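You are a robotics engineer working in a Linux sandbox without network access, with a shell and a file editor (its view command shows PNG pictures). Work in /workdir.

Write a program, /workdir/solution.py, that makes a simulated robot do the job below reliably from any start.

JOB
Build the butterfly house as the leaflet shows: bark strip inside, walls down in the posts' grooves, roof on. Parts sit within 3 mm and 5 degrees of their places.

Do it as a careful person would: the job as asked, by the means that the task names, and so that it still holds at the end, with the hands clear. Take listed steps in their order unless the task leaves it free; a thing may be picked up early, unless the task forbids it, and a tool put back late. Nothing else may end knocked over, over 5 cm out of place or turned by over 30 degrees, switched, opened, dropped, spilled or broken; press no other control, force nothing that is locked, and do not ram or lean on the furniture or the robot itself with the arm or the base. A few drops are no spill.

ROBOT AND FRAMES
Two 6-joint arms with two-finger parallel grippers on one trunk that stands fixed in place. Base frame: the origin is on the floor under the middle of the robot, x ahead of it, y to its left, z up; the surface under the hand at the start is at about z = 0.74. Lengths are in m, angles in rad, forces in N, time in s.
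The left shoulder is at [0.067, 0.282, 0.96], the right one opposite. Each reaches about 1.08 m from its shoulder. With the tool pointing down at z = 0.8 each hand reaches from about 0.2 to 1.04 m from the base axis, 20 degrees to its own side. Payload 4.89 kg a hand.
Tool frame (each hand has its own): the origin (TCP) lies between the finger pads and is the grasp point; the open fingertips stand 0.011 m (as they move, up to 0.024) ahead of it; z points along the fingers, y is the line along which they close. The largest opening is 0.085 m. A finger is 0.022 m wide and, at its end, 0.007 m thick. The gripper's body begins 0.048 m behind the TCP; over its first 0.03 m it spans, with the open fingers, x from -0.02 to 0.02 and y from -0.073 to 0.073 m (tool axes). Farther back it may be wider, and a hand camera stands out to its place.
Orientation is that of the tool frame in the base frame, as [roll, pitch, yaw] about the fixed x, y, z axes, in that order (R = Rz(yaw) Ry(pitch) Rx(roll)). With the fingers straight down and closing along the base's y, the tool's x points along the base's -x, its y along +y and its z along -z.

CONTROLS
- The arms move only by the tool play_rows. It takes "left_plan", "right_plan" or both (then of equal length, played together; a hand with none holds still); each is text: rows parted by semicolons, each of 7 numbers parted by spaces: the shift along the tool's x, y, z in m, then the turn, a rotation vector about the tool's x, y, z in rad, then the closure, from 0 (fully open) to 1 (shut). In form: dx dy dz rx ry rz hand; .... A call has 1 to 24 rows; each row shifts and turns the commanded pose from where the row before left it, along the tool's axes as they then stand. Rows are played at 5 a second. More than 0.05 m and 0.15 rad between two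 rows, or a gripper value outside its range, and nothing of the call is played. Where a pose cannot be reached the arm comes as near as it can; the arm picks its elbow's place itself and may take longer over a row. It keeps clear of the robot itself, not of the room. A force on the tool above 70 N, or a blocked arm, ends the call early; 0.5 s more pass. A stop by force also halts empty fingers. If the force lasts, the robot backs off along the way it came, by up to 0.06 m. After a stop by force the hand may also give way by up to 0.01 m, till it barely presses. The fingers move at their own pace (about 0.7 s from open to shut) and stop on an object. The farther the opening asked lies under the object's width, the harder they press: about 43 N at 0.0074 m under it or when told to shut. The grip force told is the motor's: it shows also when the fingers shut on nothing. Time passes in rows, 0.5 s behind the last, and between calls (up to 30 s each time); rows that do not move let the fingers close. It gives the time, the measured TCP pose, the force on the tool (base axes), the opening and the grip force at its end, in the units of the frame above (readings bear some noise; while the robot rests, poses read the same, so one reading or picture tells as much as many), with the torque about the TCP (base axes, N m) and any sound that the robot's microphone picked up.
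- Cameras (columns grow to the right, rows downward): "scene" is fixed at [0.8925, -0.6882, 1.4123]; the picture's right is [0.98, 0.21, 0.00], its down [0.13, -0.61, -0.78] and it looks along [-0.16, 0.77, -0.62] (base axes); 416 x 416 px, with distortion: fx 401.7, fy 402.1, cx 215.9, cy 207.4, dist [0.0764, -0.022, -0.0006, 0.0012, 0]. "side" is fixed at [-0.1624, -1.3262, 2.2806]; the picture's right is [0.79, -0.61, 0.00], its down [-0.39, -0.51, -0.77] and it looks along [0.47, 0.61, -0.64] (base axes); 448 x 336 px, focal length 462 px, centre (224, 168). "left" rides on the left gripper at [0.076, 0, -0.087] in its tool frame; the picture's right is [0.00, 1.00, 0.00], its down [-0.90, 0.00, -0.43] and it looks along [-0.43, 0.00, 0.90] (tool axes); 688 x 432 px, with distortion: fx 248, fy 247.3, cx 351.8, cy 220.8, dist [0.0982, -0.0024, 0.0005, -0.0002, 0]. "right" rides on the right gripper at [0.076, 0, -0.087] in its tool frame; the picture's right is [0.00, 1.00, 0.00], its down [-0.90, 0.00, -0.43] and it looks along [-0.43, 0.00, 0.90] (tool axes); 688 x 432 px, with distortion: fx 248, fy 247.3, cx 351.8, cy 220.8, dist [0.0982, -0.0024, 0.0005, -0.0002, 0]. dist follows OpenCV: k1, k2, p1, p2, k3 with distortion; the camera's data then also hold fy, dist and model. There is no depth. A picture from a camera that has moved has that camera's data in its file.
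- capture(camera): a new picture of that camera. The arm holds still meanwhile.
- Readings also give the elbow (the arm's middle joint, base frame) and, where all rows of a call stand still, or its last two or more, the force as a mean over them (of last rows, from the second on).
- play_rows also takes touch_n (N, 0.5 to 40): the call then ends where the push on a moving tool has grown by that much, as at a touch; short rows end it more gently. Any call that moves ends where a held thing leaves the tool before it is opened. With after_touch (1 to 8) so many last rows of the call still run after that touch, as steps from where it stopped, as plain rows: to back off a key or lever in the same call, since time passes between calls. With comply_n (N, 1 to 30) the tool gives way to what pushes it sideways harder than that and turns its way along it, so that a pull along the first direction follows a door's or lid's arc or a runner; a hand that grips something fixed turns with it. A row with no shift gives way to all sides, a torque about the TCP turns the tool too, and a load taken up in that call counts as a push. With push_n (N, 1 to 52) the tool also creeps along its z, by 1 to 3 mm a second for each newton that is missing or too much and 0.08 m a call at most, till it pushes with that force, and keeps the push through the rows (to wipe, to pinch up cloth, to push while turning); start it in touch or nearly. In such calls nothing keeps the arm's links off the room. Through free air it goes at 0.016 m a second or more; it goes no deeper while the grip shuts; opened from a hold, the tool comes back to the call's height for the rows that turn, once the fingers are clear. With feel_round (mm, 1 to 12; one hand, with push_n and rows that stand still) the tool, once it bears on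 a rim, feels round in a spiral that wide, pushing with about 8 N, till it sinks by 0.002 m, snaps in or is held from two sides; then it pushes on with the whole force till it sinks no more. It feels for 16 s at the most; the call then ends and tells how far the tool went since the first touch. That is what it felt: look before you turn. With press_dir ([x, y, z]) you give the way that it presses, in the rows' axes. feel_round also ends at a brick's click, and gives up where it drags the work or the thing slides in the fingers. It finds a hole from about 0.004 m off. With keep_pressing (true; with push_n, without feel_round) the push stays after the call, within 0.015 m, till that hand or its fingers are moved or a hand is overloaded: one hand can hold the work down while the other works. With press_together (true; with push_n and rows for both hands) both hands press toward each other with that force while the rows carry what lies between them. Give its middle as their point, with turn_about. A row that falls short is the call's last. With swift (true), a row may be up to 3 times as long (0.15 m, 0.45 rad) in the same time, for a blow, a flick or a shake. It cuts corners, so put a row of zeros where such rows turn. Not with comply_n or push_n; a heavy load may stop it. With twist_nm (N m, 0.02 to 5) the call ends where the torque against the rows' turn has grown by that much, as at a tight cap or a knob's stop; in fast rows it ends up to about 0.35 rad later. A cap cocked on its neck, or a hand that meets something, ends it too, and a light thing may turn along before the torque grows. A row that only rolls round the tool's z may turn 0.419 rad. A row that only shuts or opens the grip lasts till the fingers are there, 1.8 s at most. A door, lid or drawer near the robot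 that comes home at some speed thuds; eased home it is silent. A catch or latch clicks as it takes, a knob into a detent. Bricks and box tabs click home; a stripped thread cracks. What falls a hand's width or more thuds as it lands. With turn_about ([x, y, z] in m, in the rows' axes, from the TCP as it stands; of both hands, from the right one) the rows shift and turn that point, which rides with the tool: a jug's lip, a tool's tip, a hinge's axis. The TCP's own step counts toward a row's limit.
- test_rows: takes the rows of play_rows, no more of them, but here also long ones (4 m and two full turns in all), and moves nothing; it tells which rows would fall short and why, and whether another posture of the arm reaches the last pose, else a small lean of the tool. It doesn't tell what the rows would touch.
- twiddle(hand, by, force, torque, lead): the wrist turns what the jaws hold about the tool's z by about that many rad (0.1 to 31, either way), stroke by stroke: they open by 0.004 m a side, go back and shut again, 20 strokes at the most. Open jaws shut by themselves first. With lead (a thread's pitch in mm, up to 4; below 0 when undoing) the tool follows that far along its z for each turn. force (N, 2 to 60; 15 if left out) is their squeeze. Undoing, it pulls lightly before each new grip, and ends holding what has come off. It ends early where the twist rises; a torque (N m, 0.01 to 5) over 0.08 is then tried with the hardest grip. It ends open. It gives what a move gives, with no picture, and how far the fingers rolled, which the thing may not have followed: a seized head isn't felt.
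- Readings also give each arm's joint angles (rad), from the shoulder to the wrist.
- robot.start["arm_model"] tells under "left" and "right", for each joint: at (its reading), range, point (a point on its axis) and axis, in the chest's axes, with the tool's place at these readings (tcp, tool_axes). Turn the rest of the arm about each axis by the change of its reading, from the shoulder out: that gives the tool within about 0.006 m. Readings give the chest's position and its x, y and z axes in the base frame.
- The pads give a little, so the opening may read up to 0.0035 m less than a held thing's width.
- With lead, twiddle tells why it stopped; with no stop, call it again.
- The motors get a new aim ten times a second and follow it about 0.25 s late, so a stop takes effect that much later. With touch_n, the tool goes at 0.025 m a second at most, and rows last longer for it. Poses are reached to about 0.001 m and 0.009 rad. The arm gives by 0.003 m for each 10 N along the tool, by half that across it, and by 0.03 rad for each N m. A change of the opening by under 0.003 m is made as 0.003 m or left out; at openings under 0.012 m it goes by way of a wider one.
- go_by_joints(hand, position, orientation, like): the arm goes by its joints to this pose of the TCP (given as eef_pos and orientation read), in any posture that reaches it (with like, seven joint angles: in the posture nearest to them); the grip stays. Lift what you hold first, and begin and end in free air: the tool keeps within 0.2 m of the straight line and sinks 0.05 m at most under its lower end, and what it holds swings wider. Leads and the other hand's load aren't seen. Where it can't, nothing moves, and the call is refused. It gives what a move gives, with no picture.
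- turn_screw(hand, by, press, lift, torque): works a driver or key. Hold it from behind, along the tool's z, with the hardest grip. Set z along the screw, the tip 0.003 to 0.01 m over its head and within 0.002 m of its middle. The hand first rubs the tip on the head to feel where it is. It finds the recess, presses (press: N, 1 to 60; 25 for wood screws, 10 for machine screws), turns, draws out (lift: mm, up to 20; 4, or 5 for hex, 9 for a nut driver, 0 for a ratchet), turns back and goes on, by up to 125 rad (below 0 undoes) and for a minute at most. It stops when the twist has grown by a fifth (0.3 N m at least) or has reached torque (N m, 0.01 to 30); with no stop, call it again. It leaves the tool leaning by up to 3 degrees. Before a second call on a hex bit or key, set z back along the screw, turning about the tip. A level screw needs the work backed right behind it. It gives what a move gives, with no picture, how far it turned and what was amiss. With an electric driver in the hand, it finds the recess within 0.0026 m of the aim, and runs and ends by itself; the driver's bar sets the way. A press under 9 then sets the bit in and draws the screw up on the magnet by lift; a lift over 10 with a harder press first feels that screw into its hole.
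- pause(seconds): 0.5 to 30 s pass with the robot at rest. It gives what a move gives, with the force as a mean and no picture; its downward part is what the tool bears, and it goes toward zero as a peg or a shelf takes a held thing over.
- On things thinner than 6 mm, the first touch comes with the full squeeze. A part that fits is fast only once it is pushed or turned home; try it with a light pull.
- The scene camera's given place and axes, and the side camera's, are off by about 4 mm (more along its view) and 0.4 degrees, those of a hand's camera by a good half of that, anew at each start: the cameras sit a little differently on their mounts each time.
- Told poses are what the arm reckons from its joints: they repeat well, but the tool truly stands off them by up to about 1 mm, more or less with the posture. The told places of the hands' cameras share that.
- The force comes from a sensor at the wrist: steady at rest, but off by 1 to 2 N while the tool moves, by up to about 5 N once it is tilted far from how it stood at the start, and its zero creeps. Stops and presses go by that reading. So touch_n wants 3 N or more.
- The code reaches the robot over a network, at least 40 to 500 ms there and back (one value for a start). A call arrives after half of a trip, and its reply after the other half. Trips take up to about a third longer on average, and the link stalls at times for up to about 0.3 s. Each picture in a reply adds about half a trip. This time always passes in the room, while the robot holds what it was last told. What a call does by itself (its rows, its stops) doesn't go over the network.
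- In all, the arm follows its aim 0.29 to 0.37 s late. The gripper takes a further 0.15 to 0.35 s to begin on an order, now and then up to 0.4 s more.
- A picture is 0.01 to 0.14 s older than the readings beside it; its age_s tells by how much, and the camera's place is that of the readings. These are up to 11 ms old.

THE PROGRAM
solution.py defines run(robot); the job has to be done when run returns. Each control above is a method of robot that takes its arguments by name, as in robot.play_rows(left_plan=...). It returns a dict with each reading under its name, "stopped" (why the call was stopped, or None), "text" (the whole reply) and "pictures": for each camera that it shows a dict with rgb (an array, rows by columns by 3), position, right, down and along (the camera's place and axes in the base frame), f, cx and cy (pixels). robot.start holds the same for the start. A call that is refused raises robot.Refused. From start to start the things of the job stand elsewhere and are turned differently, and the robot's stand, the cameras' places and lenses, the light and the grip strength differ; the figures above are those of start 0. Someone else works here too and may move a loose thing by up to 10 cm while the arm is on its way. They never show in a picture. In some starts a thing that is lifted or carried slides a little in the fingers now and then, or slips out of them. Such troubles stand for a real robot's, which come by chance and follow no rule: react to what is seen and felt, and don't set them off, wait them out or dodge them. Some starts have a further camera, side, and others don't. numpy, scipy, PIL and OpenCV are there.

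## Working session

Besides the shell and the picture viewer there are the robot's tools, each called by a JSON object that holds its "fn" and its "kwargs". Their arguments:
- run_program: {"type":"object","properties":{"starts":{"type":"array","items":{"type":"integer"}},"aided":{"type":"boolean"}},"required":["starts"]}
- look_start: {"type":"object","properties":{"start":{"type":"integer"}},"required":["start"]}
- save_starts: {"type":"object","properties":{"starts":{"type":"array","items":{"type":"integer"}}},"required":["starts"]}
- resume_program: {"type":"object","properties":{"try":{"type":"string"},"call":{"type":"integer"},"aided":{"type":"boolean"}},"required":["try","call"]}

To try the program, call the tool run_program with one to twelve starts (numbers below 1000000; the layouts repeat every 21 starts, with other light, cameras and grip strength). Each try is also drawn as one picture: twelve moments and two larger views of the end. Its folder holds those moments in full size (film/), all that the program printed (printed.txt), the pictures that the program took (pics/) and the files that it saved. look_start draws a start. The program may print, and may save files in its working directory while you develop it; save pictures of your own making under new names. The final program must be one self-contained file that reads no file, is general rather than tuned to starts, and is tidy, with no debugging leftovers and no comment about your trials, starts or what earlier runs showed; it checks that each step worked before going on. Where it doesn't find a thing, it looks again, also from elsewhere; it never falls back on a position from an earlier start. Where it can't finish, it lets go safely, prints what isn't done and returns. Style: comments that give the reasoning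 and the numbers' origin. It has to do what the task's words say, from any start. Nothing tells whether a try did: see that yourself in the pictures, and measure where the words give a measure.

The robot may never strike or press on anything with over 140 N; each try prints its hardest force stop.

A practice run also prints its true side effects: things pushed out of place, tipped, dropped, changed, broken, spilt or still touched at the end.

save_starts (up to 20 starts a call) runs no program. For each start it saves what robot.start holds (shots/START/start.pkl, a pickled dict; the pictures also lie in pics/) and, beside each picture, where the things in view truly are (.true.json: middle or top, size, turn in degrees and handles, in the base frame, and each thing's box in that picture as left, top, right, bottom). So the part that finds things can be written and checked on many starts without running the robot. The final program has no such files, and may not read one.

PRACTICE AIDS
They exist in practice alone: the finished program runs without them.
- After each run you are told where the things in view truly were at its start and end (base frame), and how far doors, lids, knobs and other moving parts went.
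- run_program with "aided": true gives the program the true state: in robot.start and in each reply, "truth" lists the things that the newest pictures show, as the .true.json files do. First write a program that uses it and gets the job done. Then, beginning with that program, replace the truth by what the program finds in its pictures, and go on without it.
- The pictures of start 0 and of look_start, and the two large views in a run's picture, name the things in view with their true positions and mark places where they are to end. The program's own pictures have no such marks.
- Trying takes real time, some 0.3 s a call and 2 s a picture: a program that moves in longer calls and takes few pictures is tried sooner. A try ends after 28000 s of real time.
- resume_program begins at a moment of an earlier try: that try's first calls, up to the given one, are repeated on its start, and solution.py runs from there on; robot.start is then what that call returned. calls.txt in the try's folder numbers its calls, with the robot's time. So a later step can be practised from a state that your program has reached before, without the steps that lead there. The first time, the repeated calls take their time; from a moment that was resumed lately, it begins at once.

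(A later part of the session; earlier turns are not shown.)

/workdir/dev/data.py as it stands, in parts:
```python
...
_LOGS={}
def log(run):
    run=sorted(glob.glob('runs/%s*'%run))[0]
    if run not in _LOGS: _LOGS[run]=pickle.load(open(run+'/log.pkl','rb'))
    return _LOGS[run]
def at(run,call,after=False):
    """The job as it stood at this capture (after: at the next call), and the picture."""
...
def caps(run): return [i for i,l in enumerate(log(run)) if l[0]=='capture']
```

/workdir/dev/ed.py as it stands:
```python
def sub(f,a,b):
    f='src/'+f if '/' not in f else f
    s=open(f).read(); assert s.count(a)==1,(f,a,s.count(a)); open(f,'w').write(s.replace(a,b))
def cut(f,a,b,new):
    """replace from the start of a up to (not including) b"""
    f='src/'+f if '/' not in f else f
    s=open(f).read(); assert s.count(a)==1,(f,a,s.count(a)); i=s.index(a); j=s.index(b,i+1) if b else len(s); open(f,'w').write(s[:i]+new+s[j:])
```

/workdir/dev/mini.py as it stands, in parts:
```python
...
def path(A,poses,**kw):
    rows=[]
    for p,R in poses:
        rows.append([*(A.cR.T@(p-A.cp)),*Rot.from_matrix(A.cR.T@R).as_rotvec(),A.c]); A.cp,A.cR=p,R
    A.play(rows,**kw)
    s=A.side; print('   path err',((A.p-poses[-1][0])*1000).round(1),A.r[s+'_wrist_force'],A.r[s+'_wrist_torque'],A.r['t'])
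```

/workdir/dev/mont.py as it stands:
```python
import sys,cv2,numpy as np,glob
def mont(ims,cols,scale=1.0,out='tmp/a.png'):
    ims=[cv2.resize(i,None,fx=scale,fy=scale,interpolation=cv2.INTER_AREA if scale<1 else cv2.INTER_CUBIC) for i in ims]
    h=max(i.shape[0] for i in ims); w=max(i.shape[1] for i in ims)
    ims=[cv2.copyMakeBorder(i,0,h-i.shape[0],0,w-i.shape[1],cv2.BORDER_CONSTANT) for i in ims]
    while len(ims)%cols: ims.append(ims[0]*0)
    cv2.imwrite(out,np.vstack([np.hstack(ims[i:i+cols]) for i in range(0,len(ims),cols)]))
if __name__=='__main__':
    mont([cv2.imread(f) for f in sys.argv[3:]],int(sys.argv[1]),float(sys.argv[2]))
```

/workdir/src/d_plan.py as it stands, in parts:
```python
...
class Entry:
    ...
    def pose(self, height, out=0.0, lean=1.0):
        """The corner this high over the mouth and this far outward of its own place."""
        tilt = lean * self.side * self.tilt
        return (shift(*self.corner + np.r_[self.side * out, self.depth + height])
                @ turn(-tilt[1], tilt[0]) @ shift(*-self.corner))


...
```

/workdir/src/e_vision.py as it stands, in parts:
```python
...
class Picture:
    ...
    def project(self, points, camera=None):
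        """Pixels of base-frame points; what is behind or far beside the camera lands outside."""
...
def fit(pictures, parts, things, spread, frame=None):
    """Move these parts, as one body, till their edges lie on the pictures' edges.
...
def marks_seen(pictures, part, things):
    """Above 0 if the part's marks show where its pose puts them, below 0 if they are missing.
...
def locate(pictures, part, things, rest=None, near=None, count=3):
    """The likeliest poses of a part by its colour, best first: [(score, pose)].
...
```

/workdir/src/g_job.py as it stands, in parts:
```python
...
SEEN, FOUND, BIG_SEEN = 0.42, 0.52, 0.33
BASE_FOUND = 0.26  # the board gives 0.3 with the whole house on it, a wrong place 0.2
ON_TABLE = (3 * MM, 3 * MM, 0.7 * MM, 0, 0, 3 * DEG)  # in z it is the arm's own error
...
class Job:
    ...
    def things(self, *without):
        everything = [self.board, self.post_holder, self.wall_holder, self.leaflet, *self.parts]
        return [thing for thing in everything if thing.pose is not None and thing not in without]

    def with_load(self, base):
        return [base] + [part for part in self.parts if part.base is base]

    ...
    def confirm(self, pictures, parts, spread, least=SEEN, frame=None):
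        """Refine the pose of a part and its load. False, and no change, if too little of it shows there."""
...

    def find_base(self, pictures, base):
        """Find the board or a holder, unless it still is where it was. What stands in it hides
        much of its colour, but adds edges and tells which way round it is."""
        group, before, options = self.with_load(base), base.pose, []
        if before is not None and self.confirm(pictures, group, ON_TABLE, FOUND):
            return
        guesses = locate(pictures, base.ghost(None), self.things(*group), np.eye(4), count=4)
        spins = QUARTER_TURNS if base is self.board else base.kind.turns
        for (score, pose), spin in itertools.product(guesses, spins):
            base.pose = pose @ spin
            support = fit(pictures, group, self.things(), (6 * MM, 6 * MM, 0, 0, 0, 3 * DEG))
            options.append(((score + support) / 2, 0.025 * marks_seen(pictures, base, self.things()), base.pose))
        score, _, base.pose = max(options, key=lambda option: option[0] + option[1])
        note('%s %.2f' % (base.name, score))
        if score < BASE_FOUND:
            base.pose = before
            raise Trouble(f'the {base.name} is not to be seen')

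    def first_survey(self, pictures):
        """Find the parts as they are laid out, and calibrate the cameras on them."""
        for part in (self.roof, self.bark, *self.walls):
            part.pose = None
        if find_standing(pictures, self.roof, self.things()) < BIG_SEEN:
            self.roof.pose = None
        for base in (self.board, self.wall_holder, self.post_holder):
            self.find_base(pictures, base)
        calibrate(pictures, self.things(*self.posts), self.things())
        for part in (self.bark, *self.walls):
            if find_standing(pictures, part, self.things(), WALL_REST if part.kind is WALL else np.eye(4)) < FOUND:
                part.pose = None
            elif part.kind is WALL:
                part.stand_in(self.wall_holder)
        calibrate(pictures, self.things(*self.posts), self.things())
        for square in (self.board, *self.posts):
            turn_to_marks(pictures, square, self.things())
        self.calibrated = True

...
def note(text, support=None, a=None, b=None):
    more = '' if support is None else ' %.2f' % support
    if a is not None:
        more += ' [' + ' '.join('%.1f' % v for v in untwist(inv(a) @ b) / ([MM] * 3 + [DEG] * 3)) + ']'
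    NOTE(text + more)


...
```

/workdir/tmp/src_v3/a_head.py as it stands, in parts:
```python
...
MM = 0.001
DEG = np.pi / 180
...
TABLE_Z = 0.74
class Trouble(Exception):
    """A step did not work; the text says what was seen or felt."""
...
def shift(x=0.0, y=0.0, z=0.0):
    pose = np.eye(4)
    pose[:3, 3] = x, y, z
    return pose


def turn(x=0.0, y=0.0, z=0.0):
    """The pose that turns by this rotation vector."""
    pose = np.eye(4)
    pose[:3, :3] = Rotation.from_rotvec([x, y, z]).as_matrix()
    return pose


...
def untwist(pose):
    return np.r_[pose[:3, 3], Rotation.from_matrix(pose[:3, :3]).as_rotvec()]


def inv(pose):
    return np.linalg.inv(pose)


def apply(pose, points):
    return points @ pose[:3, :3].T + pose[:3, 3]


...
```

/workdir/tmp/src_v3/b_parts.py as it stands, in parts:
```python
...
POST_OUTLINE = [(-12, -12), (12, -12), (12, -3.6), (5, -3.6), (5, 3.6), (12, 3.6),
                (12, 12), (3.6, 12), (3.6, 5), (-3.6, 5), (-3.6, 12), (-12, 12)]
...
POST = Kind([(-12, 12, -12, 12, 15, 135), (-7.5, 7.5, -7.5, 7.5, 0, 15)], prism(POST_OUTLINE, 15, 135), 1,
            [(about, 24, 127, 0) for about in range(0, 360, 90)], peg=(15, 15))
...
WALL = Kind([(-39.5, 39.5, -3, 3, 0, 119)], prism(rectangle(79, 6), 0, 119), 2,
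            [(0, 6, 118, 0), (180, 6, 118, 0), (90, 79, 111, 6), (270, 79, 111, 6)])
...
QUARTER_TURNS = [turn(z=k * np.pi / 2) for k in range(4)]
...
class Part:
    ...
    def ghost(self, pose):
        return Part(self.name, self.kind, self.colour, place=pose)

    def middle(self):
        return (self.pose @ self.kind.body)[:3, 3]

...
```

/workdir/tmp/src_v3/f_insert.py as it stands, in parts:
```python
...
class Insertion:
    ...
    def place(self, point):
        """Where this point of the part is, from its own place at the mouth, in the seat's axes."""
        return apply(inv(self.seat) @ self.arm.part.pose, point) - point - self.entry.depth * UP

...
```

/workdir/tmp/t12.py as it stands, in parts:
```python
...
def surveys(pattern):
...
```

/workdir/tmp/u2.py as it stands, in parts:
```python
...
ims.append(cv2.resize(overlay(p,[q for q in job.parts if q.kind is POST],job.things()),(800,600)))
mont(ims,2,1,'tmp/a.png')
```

```bash
cd /workdir && cat > tmp/u3.py <<'E'
exec(open('dev/data.py').read())
NOTE=lambda t:None
import sys
for run in sys.argv[1:]:
  for r in sorted(glob.glob('runs/%s*'%run)):
    if not os.path.exists(r+'/log.pkl'): continue
    r=r[5:]; L=log(r); out=[]
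    for c in caps(r):
        if c+1>=len(L): continue
        st=L[c+1][2].get('state')
        if not st or 'v' not in st: continue
        shot=list(L[c][2]['pictures'].values())[0]
        eye=np.array(shot['position'])
        last=next(L[i][2] for i in range(c,-1,-1) if 'left_eef_pos' in L[i][2]); tcp=np.array(last[L[c][1]['camera']+'_eef_pos'])
        job=None
        P={k:(p if b is None else (None if st['poses'][b][0] is None else st['poses'][b][0]@p)) for k,(p,b) in st['poses'].items()}
        for k,p in P.items():
            if p is None or k in('floor board','post holder','wall holder','leaflet','roof','blue wall'): continue
            if min(np.linalg.norm(apply(p,np.array([0,0,z]))-tcp) for z in (0.02,0.06,0.1,0.12))>0.075: continue
            if job is None: job,pic=at(r,c,True)
            part=next(q for q in job.parts if q.name==k); before=part.pose
            spins=QUARTER_TURNS[:4 if part.kind is POST else 1]
            m=[marks_seen([pic],part.at(before@f@s),job.things()) for f in (np.eye(4),part.kind.upside_down) for s in spins]; part.pose=before
            d=np.linalg.norm(apply(p,np.array([0,0,0.12]))-tcp)
            out.append((k,c,d,m[0],max(m[1:]),int(np.argmax(m))))
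    print(r,' '.join('%s@%d:%.1f'%(k[:1]+k[-1],c,a-b) for k,c,d,a,b,i in out if a-b<0.3 and k.startswith('post') and d>0.03),'|', ' '.join('%s@%d:%.1f'%(k[:1]+k[-1],c,a-b) for k,c,d,a,b,i in out if a-b<-0.5 and not (k.startswith('post') and d>0.03)), '| med', np.median([a-b for k,c,d,a,b,i in out if k.startswith('post') and d>0.03]).round(1),flush=True)
    _LOGS.clear()
E
(python tmp/u3.py 031 > tmp/o1.txt &  python tmp/u3.py 028 027 > tmp/o2.txt; wait); cat tmp/o1.txt tmp/o2.txt
```

```text
031_start15 p1@176:0.0 | p2@209:-2.2 | med 0.9
031_start17 p1@113:0.1 p1@130:0.1 p2@212:0.0 p2@216:-1.4 p2@237:-1.5 p4@441:-0.5 | p2@229:-4.2 p4@250:-0.6 | med 0.5
031_start21 p3@131:-0.2 p3@190:0.0 p4@272:-7.1 p4@296:0.2 | bp@29:-1.4 bp@73:-1.1 bp@81:-6.7 bp@89:-1.3 p1@101:-2.3 | med 0.8
031_start24  |  | med 0.9
031_start25 p2@524:0.3 | p1@226:-2.2 | med 0.8
031_start26 p3@246:-0.3 p3@303:0.0 p4@738:-1.2 | p1@215:-3.4 p2@236:-1.1 | med 0.9
031_start29 p1@729:0.1 p1@766:-0.6 p1@800:-0.5 p1@835:-0.2 p1@869:-0.2 p1@939:-0.6 | p3@209:-1.3 | med 0.9
031_start30 p2@163:0.3 p3@182:0.1 p4@201:-0.3 p2@243:-1.0 p3@255:0.0 p4@262:-2.1 p4@265:-0.2 p1@542:-1.6 | p1@153:-1.0 p3@191:-4.8 p4@277:-5.0 | med 0.1
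028_start36  | bp@58:-1.4 p4@117:-0.6 | med 0.9
028_start38 p3@349:0.1 p3@365:0.1 p4@463:-0.5 | bp@138:-7.8 p1@320:-4.5 | med 1.0
028_start41 p1@111:0.3 p3@166:-0.2 p1@185:-0.2 p4@185:-1.1 p4@215:0.2 p2@260:0.0 | bp@177:-0.6 | med 0.3
028_start43 p4@110:0.3 | p1@56:-4.4 p2@84:-1.2 | med 0.6
028_start45  | p4@111:-0.9 | med 0.8
028_start47  | p2@77:-0.8 bp@95:-1.3 p3@95:-2.1 p4@113:-3.0 | med 1.0
027_start12 p4@33:-0.0 |  | med -0.0
027_start14 p1@165:-4.2 p1@168:-0.4 p2@193:0.3 p3@212:-0.3 p3@228:-0.3 p1@462:-0.4 | p4@238:-1.0 | med 0.4
027_start2 p2@211:0.0 | p1@138:-0.6 p2@226:-2.1 | med 0.7
027_start7 p1@176:-0.2 p1@191:-0.2 | p3@201:-1.6 | med 0.9
```

```bash
cd /workdir && cat > tmp/u4.py <<'E'
exec(open('dev/data.py').read())
NOTE=lambda t:None
ims=[]
for r,cs in (('031_start17',[(130,'1'),(149,'3'),(216,'2'),(229,'2'),(237,'2'),(258,'4')]),('031_start30',[(163,'2'),(182,'3'),(201,'4'),(243,'2'),(262,'4'),(277,'4')]),('028_start41',[(111,'1'),(166,'3'),(185,'4'),(215,'4'),(260,'2')]),('031_start21',[(272,'4'),(190,'3'),(131,'3')])):
    for c,k in cs:
        job,p=at(r,c,True); part=job.posts[int(k)-1]
        o=p.project(apply(part.pose,np.array([[0,0,0.125]])))[0]
        M=np.array([[4,0,160-4*o[0]],[0,4,160-4*o[1]]])
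        im=cv2.warpAffine(p.raw[...,::-1],M,(320,320),flags=cv2.INTER_CUBIC)
        for q in p.project(apply(part.pose,np.c_[POST_OUTLINE,[135]*12]*MM)): cv2.circle(im,tuple((M@np.r_[q,1]).astype(int).tolist()),2,(255,0,255),-1)
        cv2.putText(im,'%s %d'%(r[-2:],c),(5,20),0,0.6,(0,255,255),2)
        ims.append(im)
mont(ims,5,1,'tmp/a.png')
E
python tmp/u4.py
```

```text
(no output)
```

View /workdir/tmp/a.png

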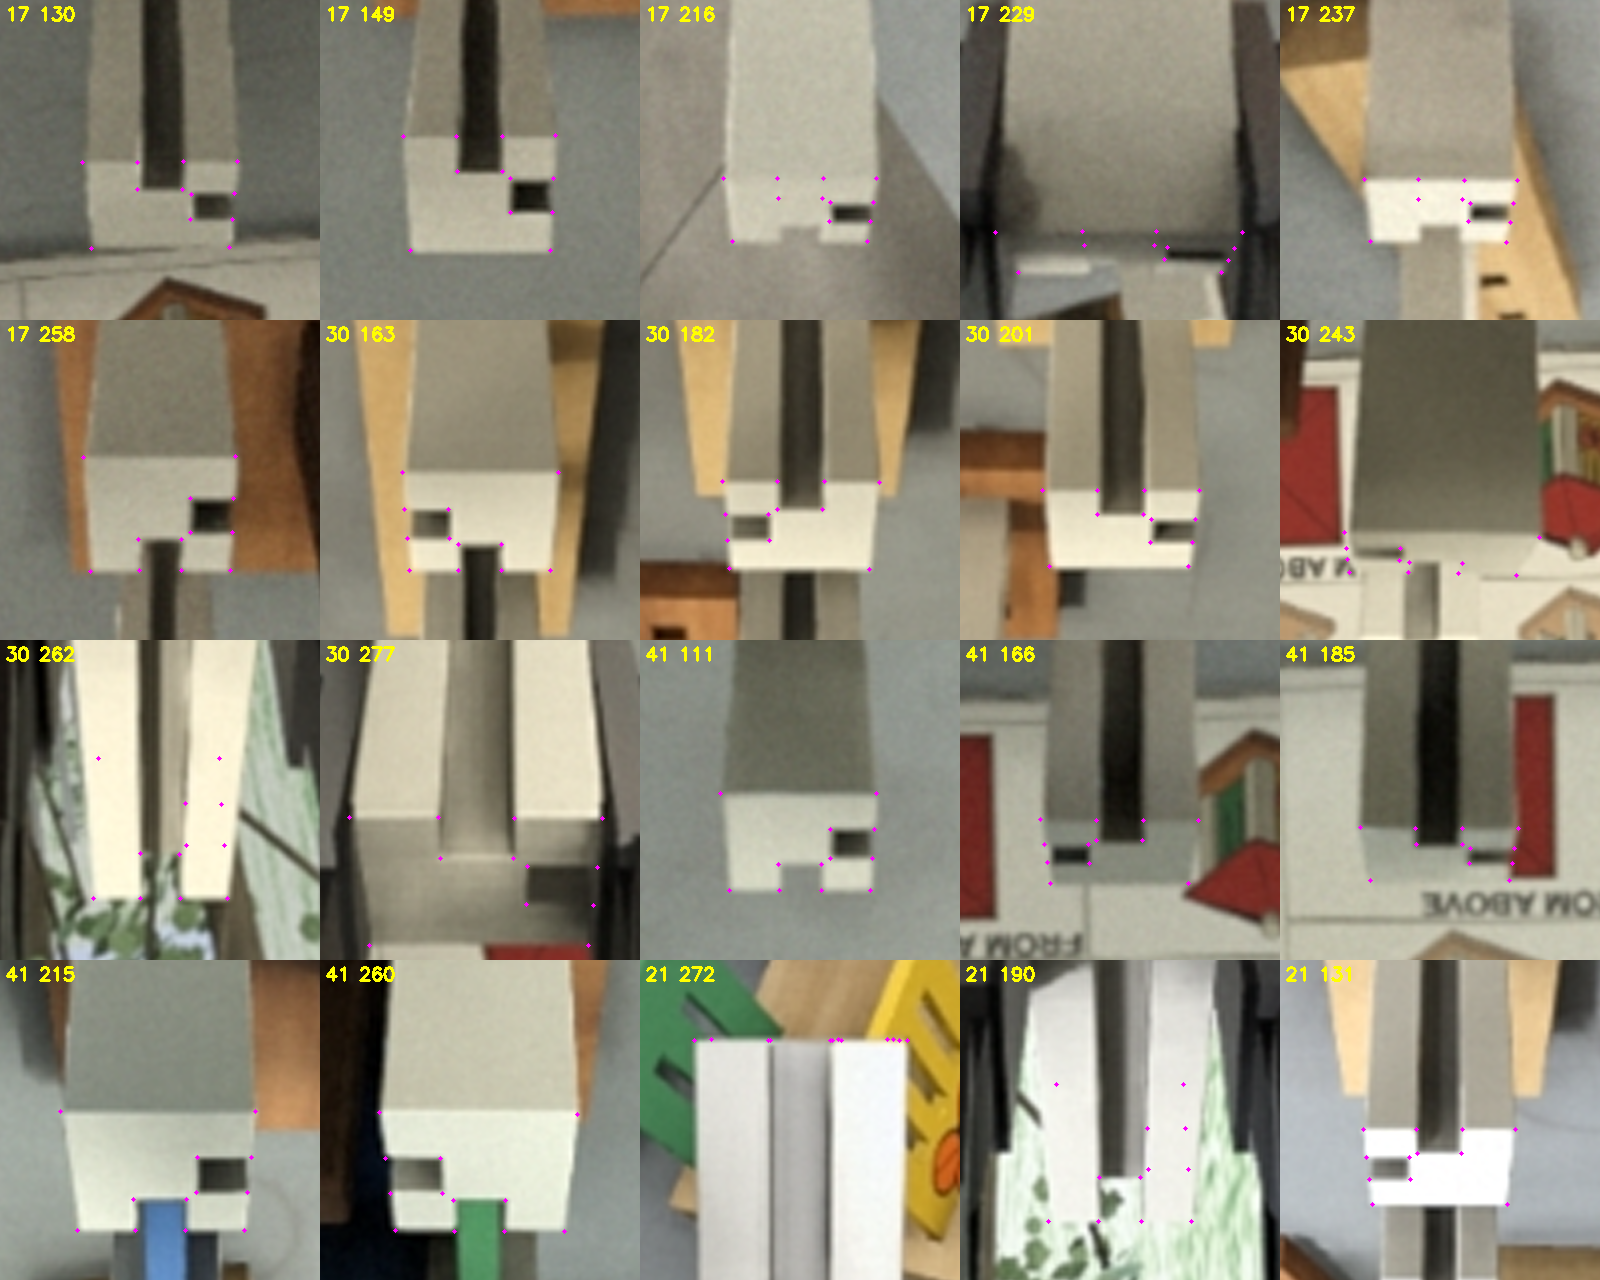

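```bash
cd /workdir && cat > tmp/u3.py <<'E'
exec(open('dev/data.py').read())
NOTE=lambda t:None
import sys
for run in sys.argv[1:]:
  for r in sorted(glob.glob('runs/%s*'%run)):
    if not os.path.exists(r+'/log.pkl'): continue
    r=r[5:]; L=log(r); out=[]
    for c in caps(r):
        if c+1>=len(L): continue
        st=L[c+1][2].get('state')
        if not st or 'v' not in st: continue
        side=L[c][1]['camera']
        if st['arms'][side][1]: continue
        last=next(L[i][2] for i in range(c,-1,-1) if 'left_eef_pos' in L[i][2]); tcp=np.array(last[side+'_eef_pos'])
        job=None
        P={k:(p if b is None else (None if st['poses'][b][0] is None else st['poses'][b][0]@p)) for k,(p,b) in st['poses'].items()}
        C=[(min(np.linalg.norm(apply(p,np.array([0,0,z]))-tcp) for z in (0.02,0.06,0.1,0.127)),k) for k,p in P.items() if p is not None and k[:4]=='post' and k!='post holder']
        if not C or min(C)[0]>0.07: continue
        k=min(C)[1]
        job,pic=at(r,c,True)
        part=next(q for q in job.parts if q.name==k); before=part.pose
        if abs((inv(pic.tool)@np.r_[part.middle(),1])[1])>0.004: continue
        m=[marks_seen([pic],part.at(before@s),job.things()) for s in QUARTER_TURNS]; part.pose=before
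        typ='S' if part.base is job.board else 'H' if part.base else 'T' if any(a.part is part for a in job.arms) else 'L'
        out.append((typ,c,m[0]-max(m[1:])))
    print(r,' '.join('%s%d:%.1f'%o for o in out),flush=True)
    _LOGS.clear()
E
(python tmp/u3.py 031 > tmp/o1.txt &  python tmp/u3.py 028 027 > tmp/o2.txt; wait); cat tmp/o1.txt tmp/o2.txt
```

```text
031_start15 H113:1.7 T179:1.7 S198:1.8 H201:1.7 S217:1.7 H219:1.7 S236:1.7 H239:1.6 S255:1.7
031_start17 H113:1.2 S130:1.1 H132:1.9 S149:1.9 H152:1.4 T216:-1.4 S237:-1.5 H241:1.9 S258:1.9 S331:1.1 S441:2.3
031_start21 H92:1.7 S109:1.6 H111:1.5 S129:1.6 H131:0.9 T193:1.3 S212:1.5 H216:1.5 T276:0.8 S296:1.0 S485:3.2
031_start24 H115:1.7 L165:2.0 S181:2.1 H183:1.6 S199:1.5 H201:1.6 S218:1.7 H221:1.6 S238:1.5 S473:2.7
031_start25 H217:1.9 S234:1.9 H236:1.7 T295:1.6 S315:1.6 H319:1.7 S335:1.7 H337:1.4 S353:1.4 S524:2.8
031_start26 H206:1.7 S223:1.7 H225:1.7 S244:1.6 H246:1.0 T307:1.4 S327:1.4 H331:1.6 S347:1.6
031_start29 H112:1.8 L162:2.0 S178:2.0 H181:1.9 S198:1.9 H201:1.6 S217:1.6 H219:1.1 S235:1.2 S396:2.2
031_start30 H144:2.0 S161:1.7 H163:1.5 S180:1.2 H182:1.3 H201:0.9 T265:1.2 S285:1.6 S542:1.6
028_start36 H49:1.7 S66:1.8 H69:1.8 S87:1.6 H89:1.8 S106:1.7 H108:1.7 S125:1.7 S148:3.0
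028_start38 H311:1.9 S328:1.8 H331:1.4 S347:1.3 H349:1.2 S365:1.1 H367:1.8 S384:1.9 S463:2.4
028_start41 H111:1.5 S128:1.5 H130:1.7 S147:1.6 H149:0.7 S166:0.6 H168:0.4 S185:0.4 S215:1.9 S260:2.5
028_start43 H48:0.9 S74:0.8 H76:1.8 H94:2.7 S110:0.3 H112:1.4 S129:1.4
028_start45 H45:1.6 S62:1.6 H64:1.5 S80:1.5 H82:1.5 S99:1.6 H102:1.5 S119:1.5
028_start47 H47:1.7 S64:1.8 H66:1.9 S85:1.7 H87:1.8 S103:1.6 H105:1.8 S121:1.7
027_start12 
027_start14 H109:1.8 T168:1.1 S189:1.3 H193:1.5 S210:1.2 H212:0.9 S228:0.8 H230:1.8 S246:1.8 S364:2.8 S462:1.3
027_start2 H129:1.9 S146:1.7 H148:1.7 T214:1.6 S234:1.7 H237:1.6 S253:1.4 H255:1.4 S271:1.4
027_start7 H110:1.7 S126:1.8 H128:1.7 L176:1.0 S191:1.0 H193:1.9 S209:1.9 H211:1.6 S228:1.6 S516:3.6
```

```bash
cd /workdir && cat tmp/t12.py; cat dev/ed.py; cat > tmp/u5.py <<'E'
exec(open('dev/data.py').read())
NOTE=lambda t:print(t)
r='031_start17'
cs=[c for c in caps(r) if 469<c<=480]
job,_=at(r,cs[0]); 
P=[at(r,c)[1] for c in cs]
print(cs, job.board.pose[:3,3])
G=locate(P,job.board.ghost(None),job.things(*job.with_load(job.board)),np.eye(4),count=6)
for s,p in G: print(round(s,2),p[:2,3],untwist(p)[5]/DEG)
mont([p.raw[...,::-1] for p in P],3,0.75,'tmp/a.png')
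E
python tmp/u5.py
```

```text
exec(open('dev/cases.py').read())
import re
def surveys(pattern):
    for run in [r[5:] for r in sorted(glob.glob('runs/'+pattern))]:
        n=open('runs/%s/notes.txt'%run).read()
        for c0 in map(int,re.findall(r'survey@(\d+)',n)):
            C=[c for c in caps(run) if c>c0][:10]
            if len(C)<10 or C[-1]-c0>35: continue
            job,_=at(run,C[-1],after=True); P=[at(run,c)[1] for c in C]
            for p in P: p.arm=job.arms[p.arm.side=='right']
            if job.board.pose is not None: yield run,c0,job,P
if __name__=='__main__':
  n=0
  for run,c0,job,P in itertools.chain(surveys('028_start45'),surveys('028_start38'),surveys('027_start7'),surveys('027_start14')):
    b=job.board; group=job.with_load(b)
    if len(group)<4: continue
    n+=1
    if n%2!=int(sys.argv[1]): continue
    pose=b.pose; s0=fit(P,group,job.things(),ON_TABLE); b.pose=pose; out=[]
    for score,cand in locate(P,b.ghost(None),job.things(*group),np.eye(4)):
        best=[]
        for spin in QUARTER_TURNS:
            b.pose=cand@spin; best.append((fit(P,group,job.things(),(6*MM,6*MM,0,0,0,4*DEG)),np.linalg.norm(b.pose[:2,3]-pose[:2,3])/MM,abs(untwist(inv(pose)@b.pose)[5])/DEG))
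        out.append('%.2f d%.0f -> %.2f d%.0f a%.0f'%(score,np.linalg.norm(cand[:2,3]-pose[:2,3])/MM,*max(best)))
    print(run,c0,len(group),'%.2f'%s0,' | '.join(out))
def sub(f,a,b):
    f='src/'+f if '/' not in f else f
    s=open(f).read(); assert s.count(a)==1,(f,a,s.count(a)); open(f,'w').write(s.replace(a,b))
def cut(f,a,b,new):
    """replace from the start of a up to (not including) b"""
    f='src/'+f if '/' not in f else f
    s=open(f).read(); assert s.count(a)==1,(f,a,s.count(a)); i=s.index(a); j=s.index(b,i+1) if b else len(s); open(f,'w').write(s[:i]+new+s[j:])
[471, 473, 476, 478, 480] [0.81 0.   0.74]
0.19 [ 0.77 -0.01] -71.94264416210116
0.13 [ 0.8  -0.06] -20.850002277624192
0.11 [0.8  0.04] -87.7358706237836
0.1 [0.72 0.  ] -100.37997468544812
0.1 [ 0.76 -0.12] -35.595730919361095
0.09 [ 0.72 -0.06] -77.33011828545169
```

View /workdir/tmp/a.png

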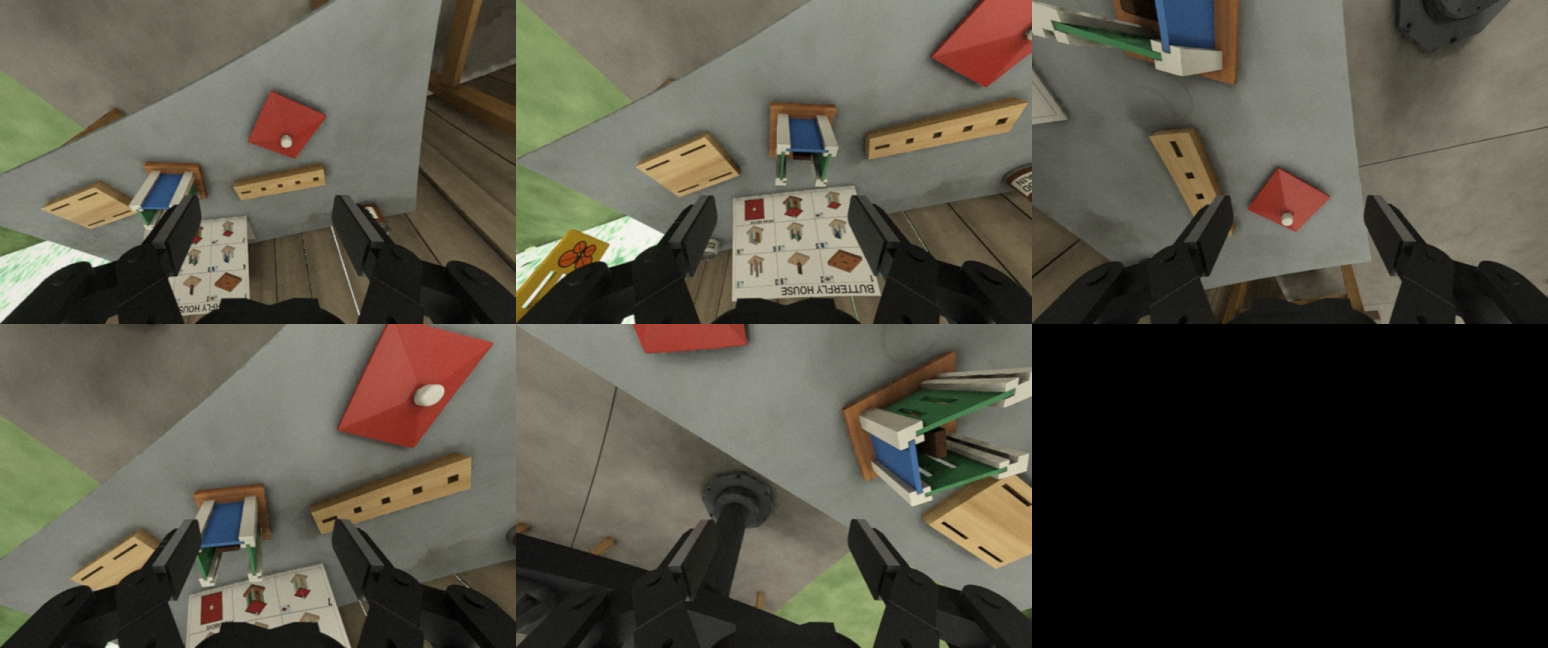

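```bash
cd /workdir && cp -r src tmp/src_v4 && cat > tmp/e1.py <<'E'
exec(open('dev/ed.py').read())
cut('g_job.py','    def find_base(self','    def first_survey','''    def find_base(self, pictures, base):
        """Find the board or a holder, unless it still is where it was. What stands in it hides
        much of its colour, but adds edges, and a wall in it is a second thing to search for."""
        group, before, options = self.with_load(base), base.pose, []
        if before is not None and self.confirm(pictures, group, ON_TABLE, FOUND):
            return
        others = self.things(*group)
        spins = QUARTER_TURNS if base is self.board else base.kind.turns
        guesses = [(score, pose @ spin) for spin, (score, pose) in itertools.product(
            spins, locate(pictures, base.ghost(None), others, np.eye(4), count=4))]
        for wall in [part for part in group if part.kind is WALL][:1]:
            guesses += [(0, pose @ spin @ inv(wall.place)) for spin, (_, pose) in itertools.product(
                WALL.turns, locate(pictures, wall.ghost(None), others, shift(z=wall.place[2, 3])))]
        for score, base.pose in guesses:
            support = fit(pictures, group, self.things(), (6 * MM, 6 * MM, 0, 0, 0, 3 * DEG))
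            options.append(((score + support) / 2, 0.025 * marks_seen(pictures, base, self.things()), base.pose))
        score, _, base.pose = max(options, key=lambda option: option[0] + option[1])
        note('%s %.2f' % (base.name, score))
        if score < BASE_FOUND:
            base.pose = before
            raise Trouble(f'the {base.name} is not to be seen')

''')
E
python tmp/e1.py; cat > tmp/u6.py <<'E'
exec(open('tmp/t12.py').read().split("if __name__")[0])
N=[]; NOTE=lambda t:N.append(t)
def test(run,c0,job,P):
    b=job.board; pose=b.pose; out=[]
    for side in ('left','right'):
        Q=[p for p in P if p.arm.side==side]
        if not Q: continue
        b.pose=shift(0.05,0.05)@pose; N.clear()
        try: job.find_base(Q,b); ok=1
        except Trouble: ok=0
        out.append('%s ok%d d%.0f a%.0f'%(N[-1],ok,np.linalg.norm(b.pose[:2,3]-pose[:2,3])/MM,abs(untwist(inv(pose)@b.pose)[5])/DEG))
    print(run,c0,len(job.with_load(b)),' | '.join(out),flush=True)
if sys.argv[1]=='0':
  r='031_start17'
  for lo,hi in((469,480),(481,492),(493,504)):
    cs=[c for c in caps(r) if lo<c<=hi]; job,_=at(r,cs[0]); P=[at(r,c)[1] for c in cs]
    job.board.pose=shift(0.821,-0.027,TABLE_Z)@turn(z=62*DEG)@turn(z=round((untwist(job.board.pose)[5]/DEG-62)/180)*np.pi); test(r,lo,job,P)
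for pat in sys.argv[2:]:
  for run,c0,job,P in surveys(pat):
    if len(job.with_load(job.board))>=5: test(run,c0,job,P)
  _LOGS.clear()
E
(timeout 560 python tmp/u6.py 0 031_start15 031_start21 031_start24 > tmp/o1.txt &  timeout 560 python tmp/u6.py 1 031_start25 031_start26 028_start38 027_start7 > tmp/o2.txt; wait); cat tmp/o1.txt tmp/o2.txt
```

```text
031_start17 469 9 floor board 0.32 ok1 d1 a0
031_start17 481 9 floor board 0.16 ok0 d71 a0
031_start17 493 9 floor board 0.39 ok1 d1 a0
031_start15 315 8 floor board 0.35 ok1 d1 a0 | floor board 0.47 ok1 d0 a0
031_start15 403 9 floor board 0.35 ok1 d2 a0 | floor board 0.16 ok0 d71 a0
031_start15 452 9 floor board 0.32 ok1 d1 a0 | floor board 0.42 ok1 d0 a0
031_start21 226 5 floor board 0.47 ok1 d0 a0 | floor board 0.49 ok1 d0 a0
031_start21 353 8 floor board 0.21 ok0 d71 a0 | floor board 0.30 ok1 d0 a0
031_start21 425 9 floor board 0.24 ok0 d71 a0 | floor board 0.40 ok1 d0 a0
031_start21 498 10 floor board 0.40 ok1 d0 a0 | floor board 0.33 ok1 d0 a0
031_start21 549 10 floor board 0.32 ok1 d1 a180 | floor board 0.27 ok1 d0 a0
031_start24 274 7 floor board 0.45 ok1 d0 a0 | floor board 0.46 ok1 d0 a0
031_start24 366 8 floor board 0.43 ok1 d1 a0 | floor board 0.17 ok0 d71 a0
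031_start24 477 9 floor board 0.35 ok1 d0 a0 | floor board 0.37 ok1 d0 a0
031_start24 567 10 floor board 0.43 ok1 d0 a0 | floor board 0.39 ok1 d0 a0
031_start25 367 6 floor board 0.54 ok1 d0 a0 | floor board 0.51 ok1 d1 a0
031_start25 461 8 floor board 0.46 ok1 d0 a0 | floor board 0.48 ok1 d0 a0
031_start26 383 7 floor board 0.46 ok1 d1 a0 | floor board 0.47 ok1 d0 a0
031_start26 432 7 floor board 0.48 ok1 d0 a0 | floor board 0.46 ok1 d0 a0
031_start26 485 7 floor board 0.34 ok1 d0 a0 | floor board 0.21 ok0 d71 a0
031_start26 533 7 floor board 0.35 ok1 d1 a0 | floor board 0.44 ok1 d0 a0
031_start26 583 7 floor board 0.47 ok1 d0 a0 | floor board 0.19 ok0 d71 a0
031_start26 696 9 floor board 0.46 ok1 d0 a0 | floor board 0.29 ok1 d0 a0
031_start26 747 9 floor board 0.42 ok1 d1 a0 | floor board 0.15 ok0 d71 a0
031_start26 832 10 floor board 0.42 ok1 d0 a0 | floor board 0.15 ok0 d71 a0
028_start38 502 10 floor board 0.44 ok1 d0 a0 | floor board 0.28 ok1 d0 a0
027_start7 241 6 floor board 0.47 ok1 d1 a180 | floor board 0.51 ok1 d0 a180
027_start7 551 8 floor board 0.32 ok1 d1 a0 | floor board 0.34 ok1 d0 a0
027_start7 669 10 floor board 0.32 ok1 d1 a0 | floor board 0.33 ok1 d0 a0
```

```bash
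cd /workdir && cat > tmp/e1.py <<'E'
exec(open('dev/ed.py').read())
sub('g_job.py',"for wall in [part for part in group if part.kind is WALL][:1]:","for wall in (part for part in group if part.kind is WALL):")
sub('g_job.py',"others, shift(z=wall.place[2, 3])))]","others, shift(z=wall.place[2, 3]), count=2))]")
sub('g_job.py',"and a wall in it is a second thing to search for","and the walls in it can be searched for as well")
E
python tmp/e1.py; (timeout 570 python tmp/u6.py 0 031_start15 031_start21 > tmp/o1.txt &  timeout 570 python tmp/u6.py 1 031_start26 031_start24 > tmp/o2.txt; wait); cat tmp/o1.txt tmp/o2.txt
```

```text
031_start17 469 9 floor board 0.32 ok1 d1 a0
031_start17 481 9 floor board 0.31 ok1 d1 a180
031_start17 493 9 floor board 0.39 ok1 d1 a0
031_start15 315 8 floor board 0.35 ok1 d1 a0 | floor board 0.47 ok1 d0 a0
031_start15 403 9 floor board 0.35 ok1 d2 a0 | floor board 0.16 ok0 d71 a0
031_start15 452 9 floor board 0.32 ok1 d1 a0 | floor board 0.42 ok1 d0 a0
031_start21 226 5 floor board 0.47 ok1 d0 a0 | floor board 0.49 ok1 d0 a0
031_start21 353 8 floor board 0.21 ok0 d71 a0 | floor board 0.30 ok1 d0 a0
031_start21 425 9 floor board 0.25 ok0 d71 a0 | floor board 0.40 ok1 d0 a0
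031_start21 498 10 floor board 0.40 ok1 d0 a0 | floor board 0.33 ok1 d0 a0
031_start21 549 10 floor board 0.32 ok1 d1 a180 | floor board 0.28 ok1 d0 a0
031_start26 383 7 floor board 0.46 ok1 d1 a0 | floor board 0.47 ok1 d0 a0
031_start26 432 7 floor board 0.48 ok1 d0 a0 | floor board 0.46 ok1 d0 a0
031_start26 485 7 floor board 0.34 ok1 d0 a0 | floor board 0.21 ok0 d71 a0
031_start26 533 7 floor board 0.35 ok1 d1 a0 | floor board 0.44 ok1 d0 a0
031_start26 583 7 floor board 0.47 ok1 d0 a0 | floor board 0.19 ok0 d71 a0
031_start26 696 9 floor board 0.46 ok1 d0 a0 | floor board 0.29 ok1 d0 a0
031_start26 747 9 floor board 0.42 ok1 d1 a0 | floor board 0.33 ok1 d0 a0
031_start26 832 10 floor board 0.42 ok1 d0 a0 | floor board 0.34 ok1 d0 a0
031_start24 274 7 floor board 0.45 ok1 d0 a0 | floor board 0.46 ok1 d0 a0
031_start24 366 8 floor board 0.43 ok1 d1 a0 | floor board 0.17 ok0 d71 a0
031_start24 477 9 floor board 0.35 ok1 d0 a0 | floor board 0.37 ok1 d0 a0
031_start24 567 10 floor board 0.43 ok1 d0 a0 | floor board 0.39 ok1 d0 a0
```

```bash
cd /workdir && cat > tmp/u7.py <<'E'
exec(open('tmp/t12.py').read().split("if __name__")[0])
ims=[]
for run,c,side in (('031_start15',403,'right'),('031_start21',353,'left'),('031_start26',583,'right'),('031_start24',366,'right')):
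    C=[k for k in caps(run) if k>c][:10]; job,_=at(run,C[-1],after=True); P=[at(run,k)[1] for k in C]
    for p in P: p.arm=job.arms[p.arm.side=='right']
    P=[p for p in P if p.arm.side==side]; b=job.board; pose=b.pose; group=job.with_load(b); others=job.things(*group)
    print(run,pose[:2,3],'true support',[round(fit(P,[b.at(pose@s)]+group[1:],job.things(),ON_TABLE),2) for s in QUARTER_TURNS]); b.pose=pose
    for q in [b]+[w for w in group if w.kind is WALL]:
        G=locate(P,q.ghost(None),others,shift(z=q.pose[2,3]-TABLE_Z),count=3)
        print('  ',q.name,[(round(s,2),(untwist(inv(q.pose)@g)[[0,1,5]]/[MM,MM,DEG]).round().tolist()) for s,g in G])
    ims+=[p.raw[...,::-1] for p in P]; _LOGS.clear()
mont(ims,5,0.5,'tmp/a.png')
E
python tmp/u7.py
```

```text
031_start15 [ 0.76 -0.07] true support [np.float64(0.64), np.float64(0.5), np.float64(0.56), np.float64(0.5)]
   floor board [(np.float64(0.16), [3.0, 49.0, -144.0]), (np.float64(0.13), [-52.0, 9.0, -94.0]), (np.float64(0.08), [13.0, 103.0, -103.0])]
   blue wall [(np.float64(0.41), [24.0, -84.0, -7.0]), (np.float64(0.4), [17.0, -68.0, 37.0]), (np.float64(0.37), [15.0, -50.0, 162.0])]
   green wall 1 [(np.float64(0.54), [-7.0, 5.0, 13.0]), (np.float64(0.5), [-31.0, -5.0, 12.0]), (np.float64(0.44), [-63.0, -17.0, 7.0])]
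   green wall 2 [(np.float64(0.54), [7.0, 85.0, -167.0]), (np.float64(0.5), [31.0, 95.0, -168.0]), (np.float64(0.44), [63.0, 107.0, -173.0])]
031_start21 [ 0.69 -0.13] true support [np.float64(0.52), np.float64(0.53), np.float64(0.54), np.float64(0.51)]
   floor board [(np.float64(0.19), [2.0, 47.0, 89.0]), (np.float64(0.12), [30.0, 1.0, 82.0]), (np.float64(0.1), [-44.0, -5.0, 179.0])]
   blue wall [(np.float64(0.03), [-480.0, -70.0, -22.0]), (np.float64(0.03), [-439.0, -80.0, -9.0]), (np.float64(0.02), [-468.0, -49.0, 97.0])]
   green wall 1 [(np.float64(0.23), [46.0, 259.0, 43.0]), (np.float64(0.18), [75.0, 285.0, 47.0]), (np.float64(0.16), [60.0, 273.0, -98.0])]
031_start26 [0.8  0.03] true support [np.float64(0.73), np.float64(0.6), np.float64(0.67), np.float64(0.61)]
   floor board [(np.float64(0.24), [1.0, 28.0, -1.0]), (np.float64(0.19), [46.0, -16.0, 117.0]), (np.float64(0.19), [28.0, 77.0, 154.0])]
   blue wall [(np.float64(0.49), [11.0, 2.0, 12.0]), (np.float64(0.42), [6.0, 28.0, 134.0]), (np.float64(0.36), [26.0, 41.0, -77.0])]
031_start24 [0.72 0.01] true support [np.float64(0.58), np.float64(0.55), np.float64(0.43), np.float64(0.48)]
   floor board [(np.float64(0.13), [38.0, 8.0, 111.0]), (np.float64(0.06), [36.0, -73.0, 35.0]), (np.float64(0.05), [-95.0, -31.0, -172.0])]
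   blue wall [(np.float64(0.52), [-5.0, 2.0, 160.0]), (np.float64(0.48), [-2.0, 4.0, -104.0]), (np.float64(0.45), [-33.0, 9.0, 131.0])]
   green wall 1 [(np.float64(0.36), [706.0, 296.0, -146.0]), (np.float64(0.28), [702.0, 316.0, -100.0]), (np.float64(0.26), [714.0, 216.0, -179.0])]
```

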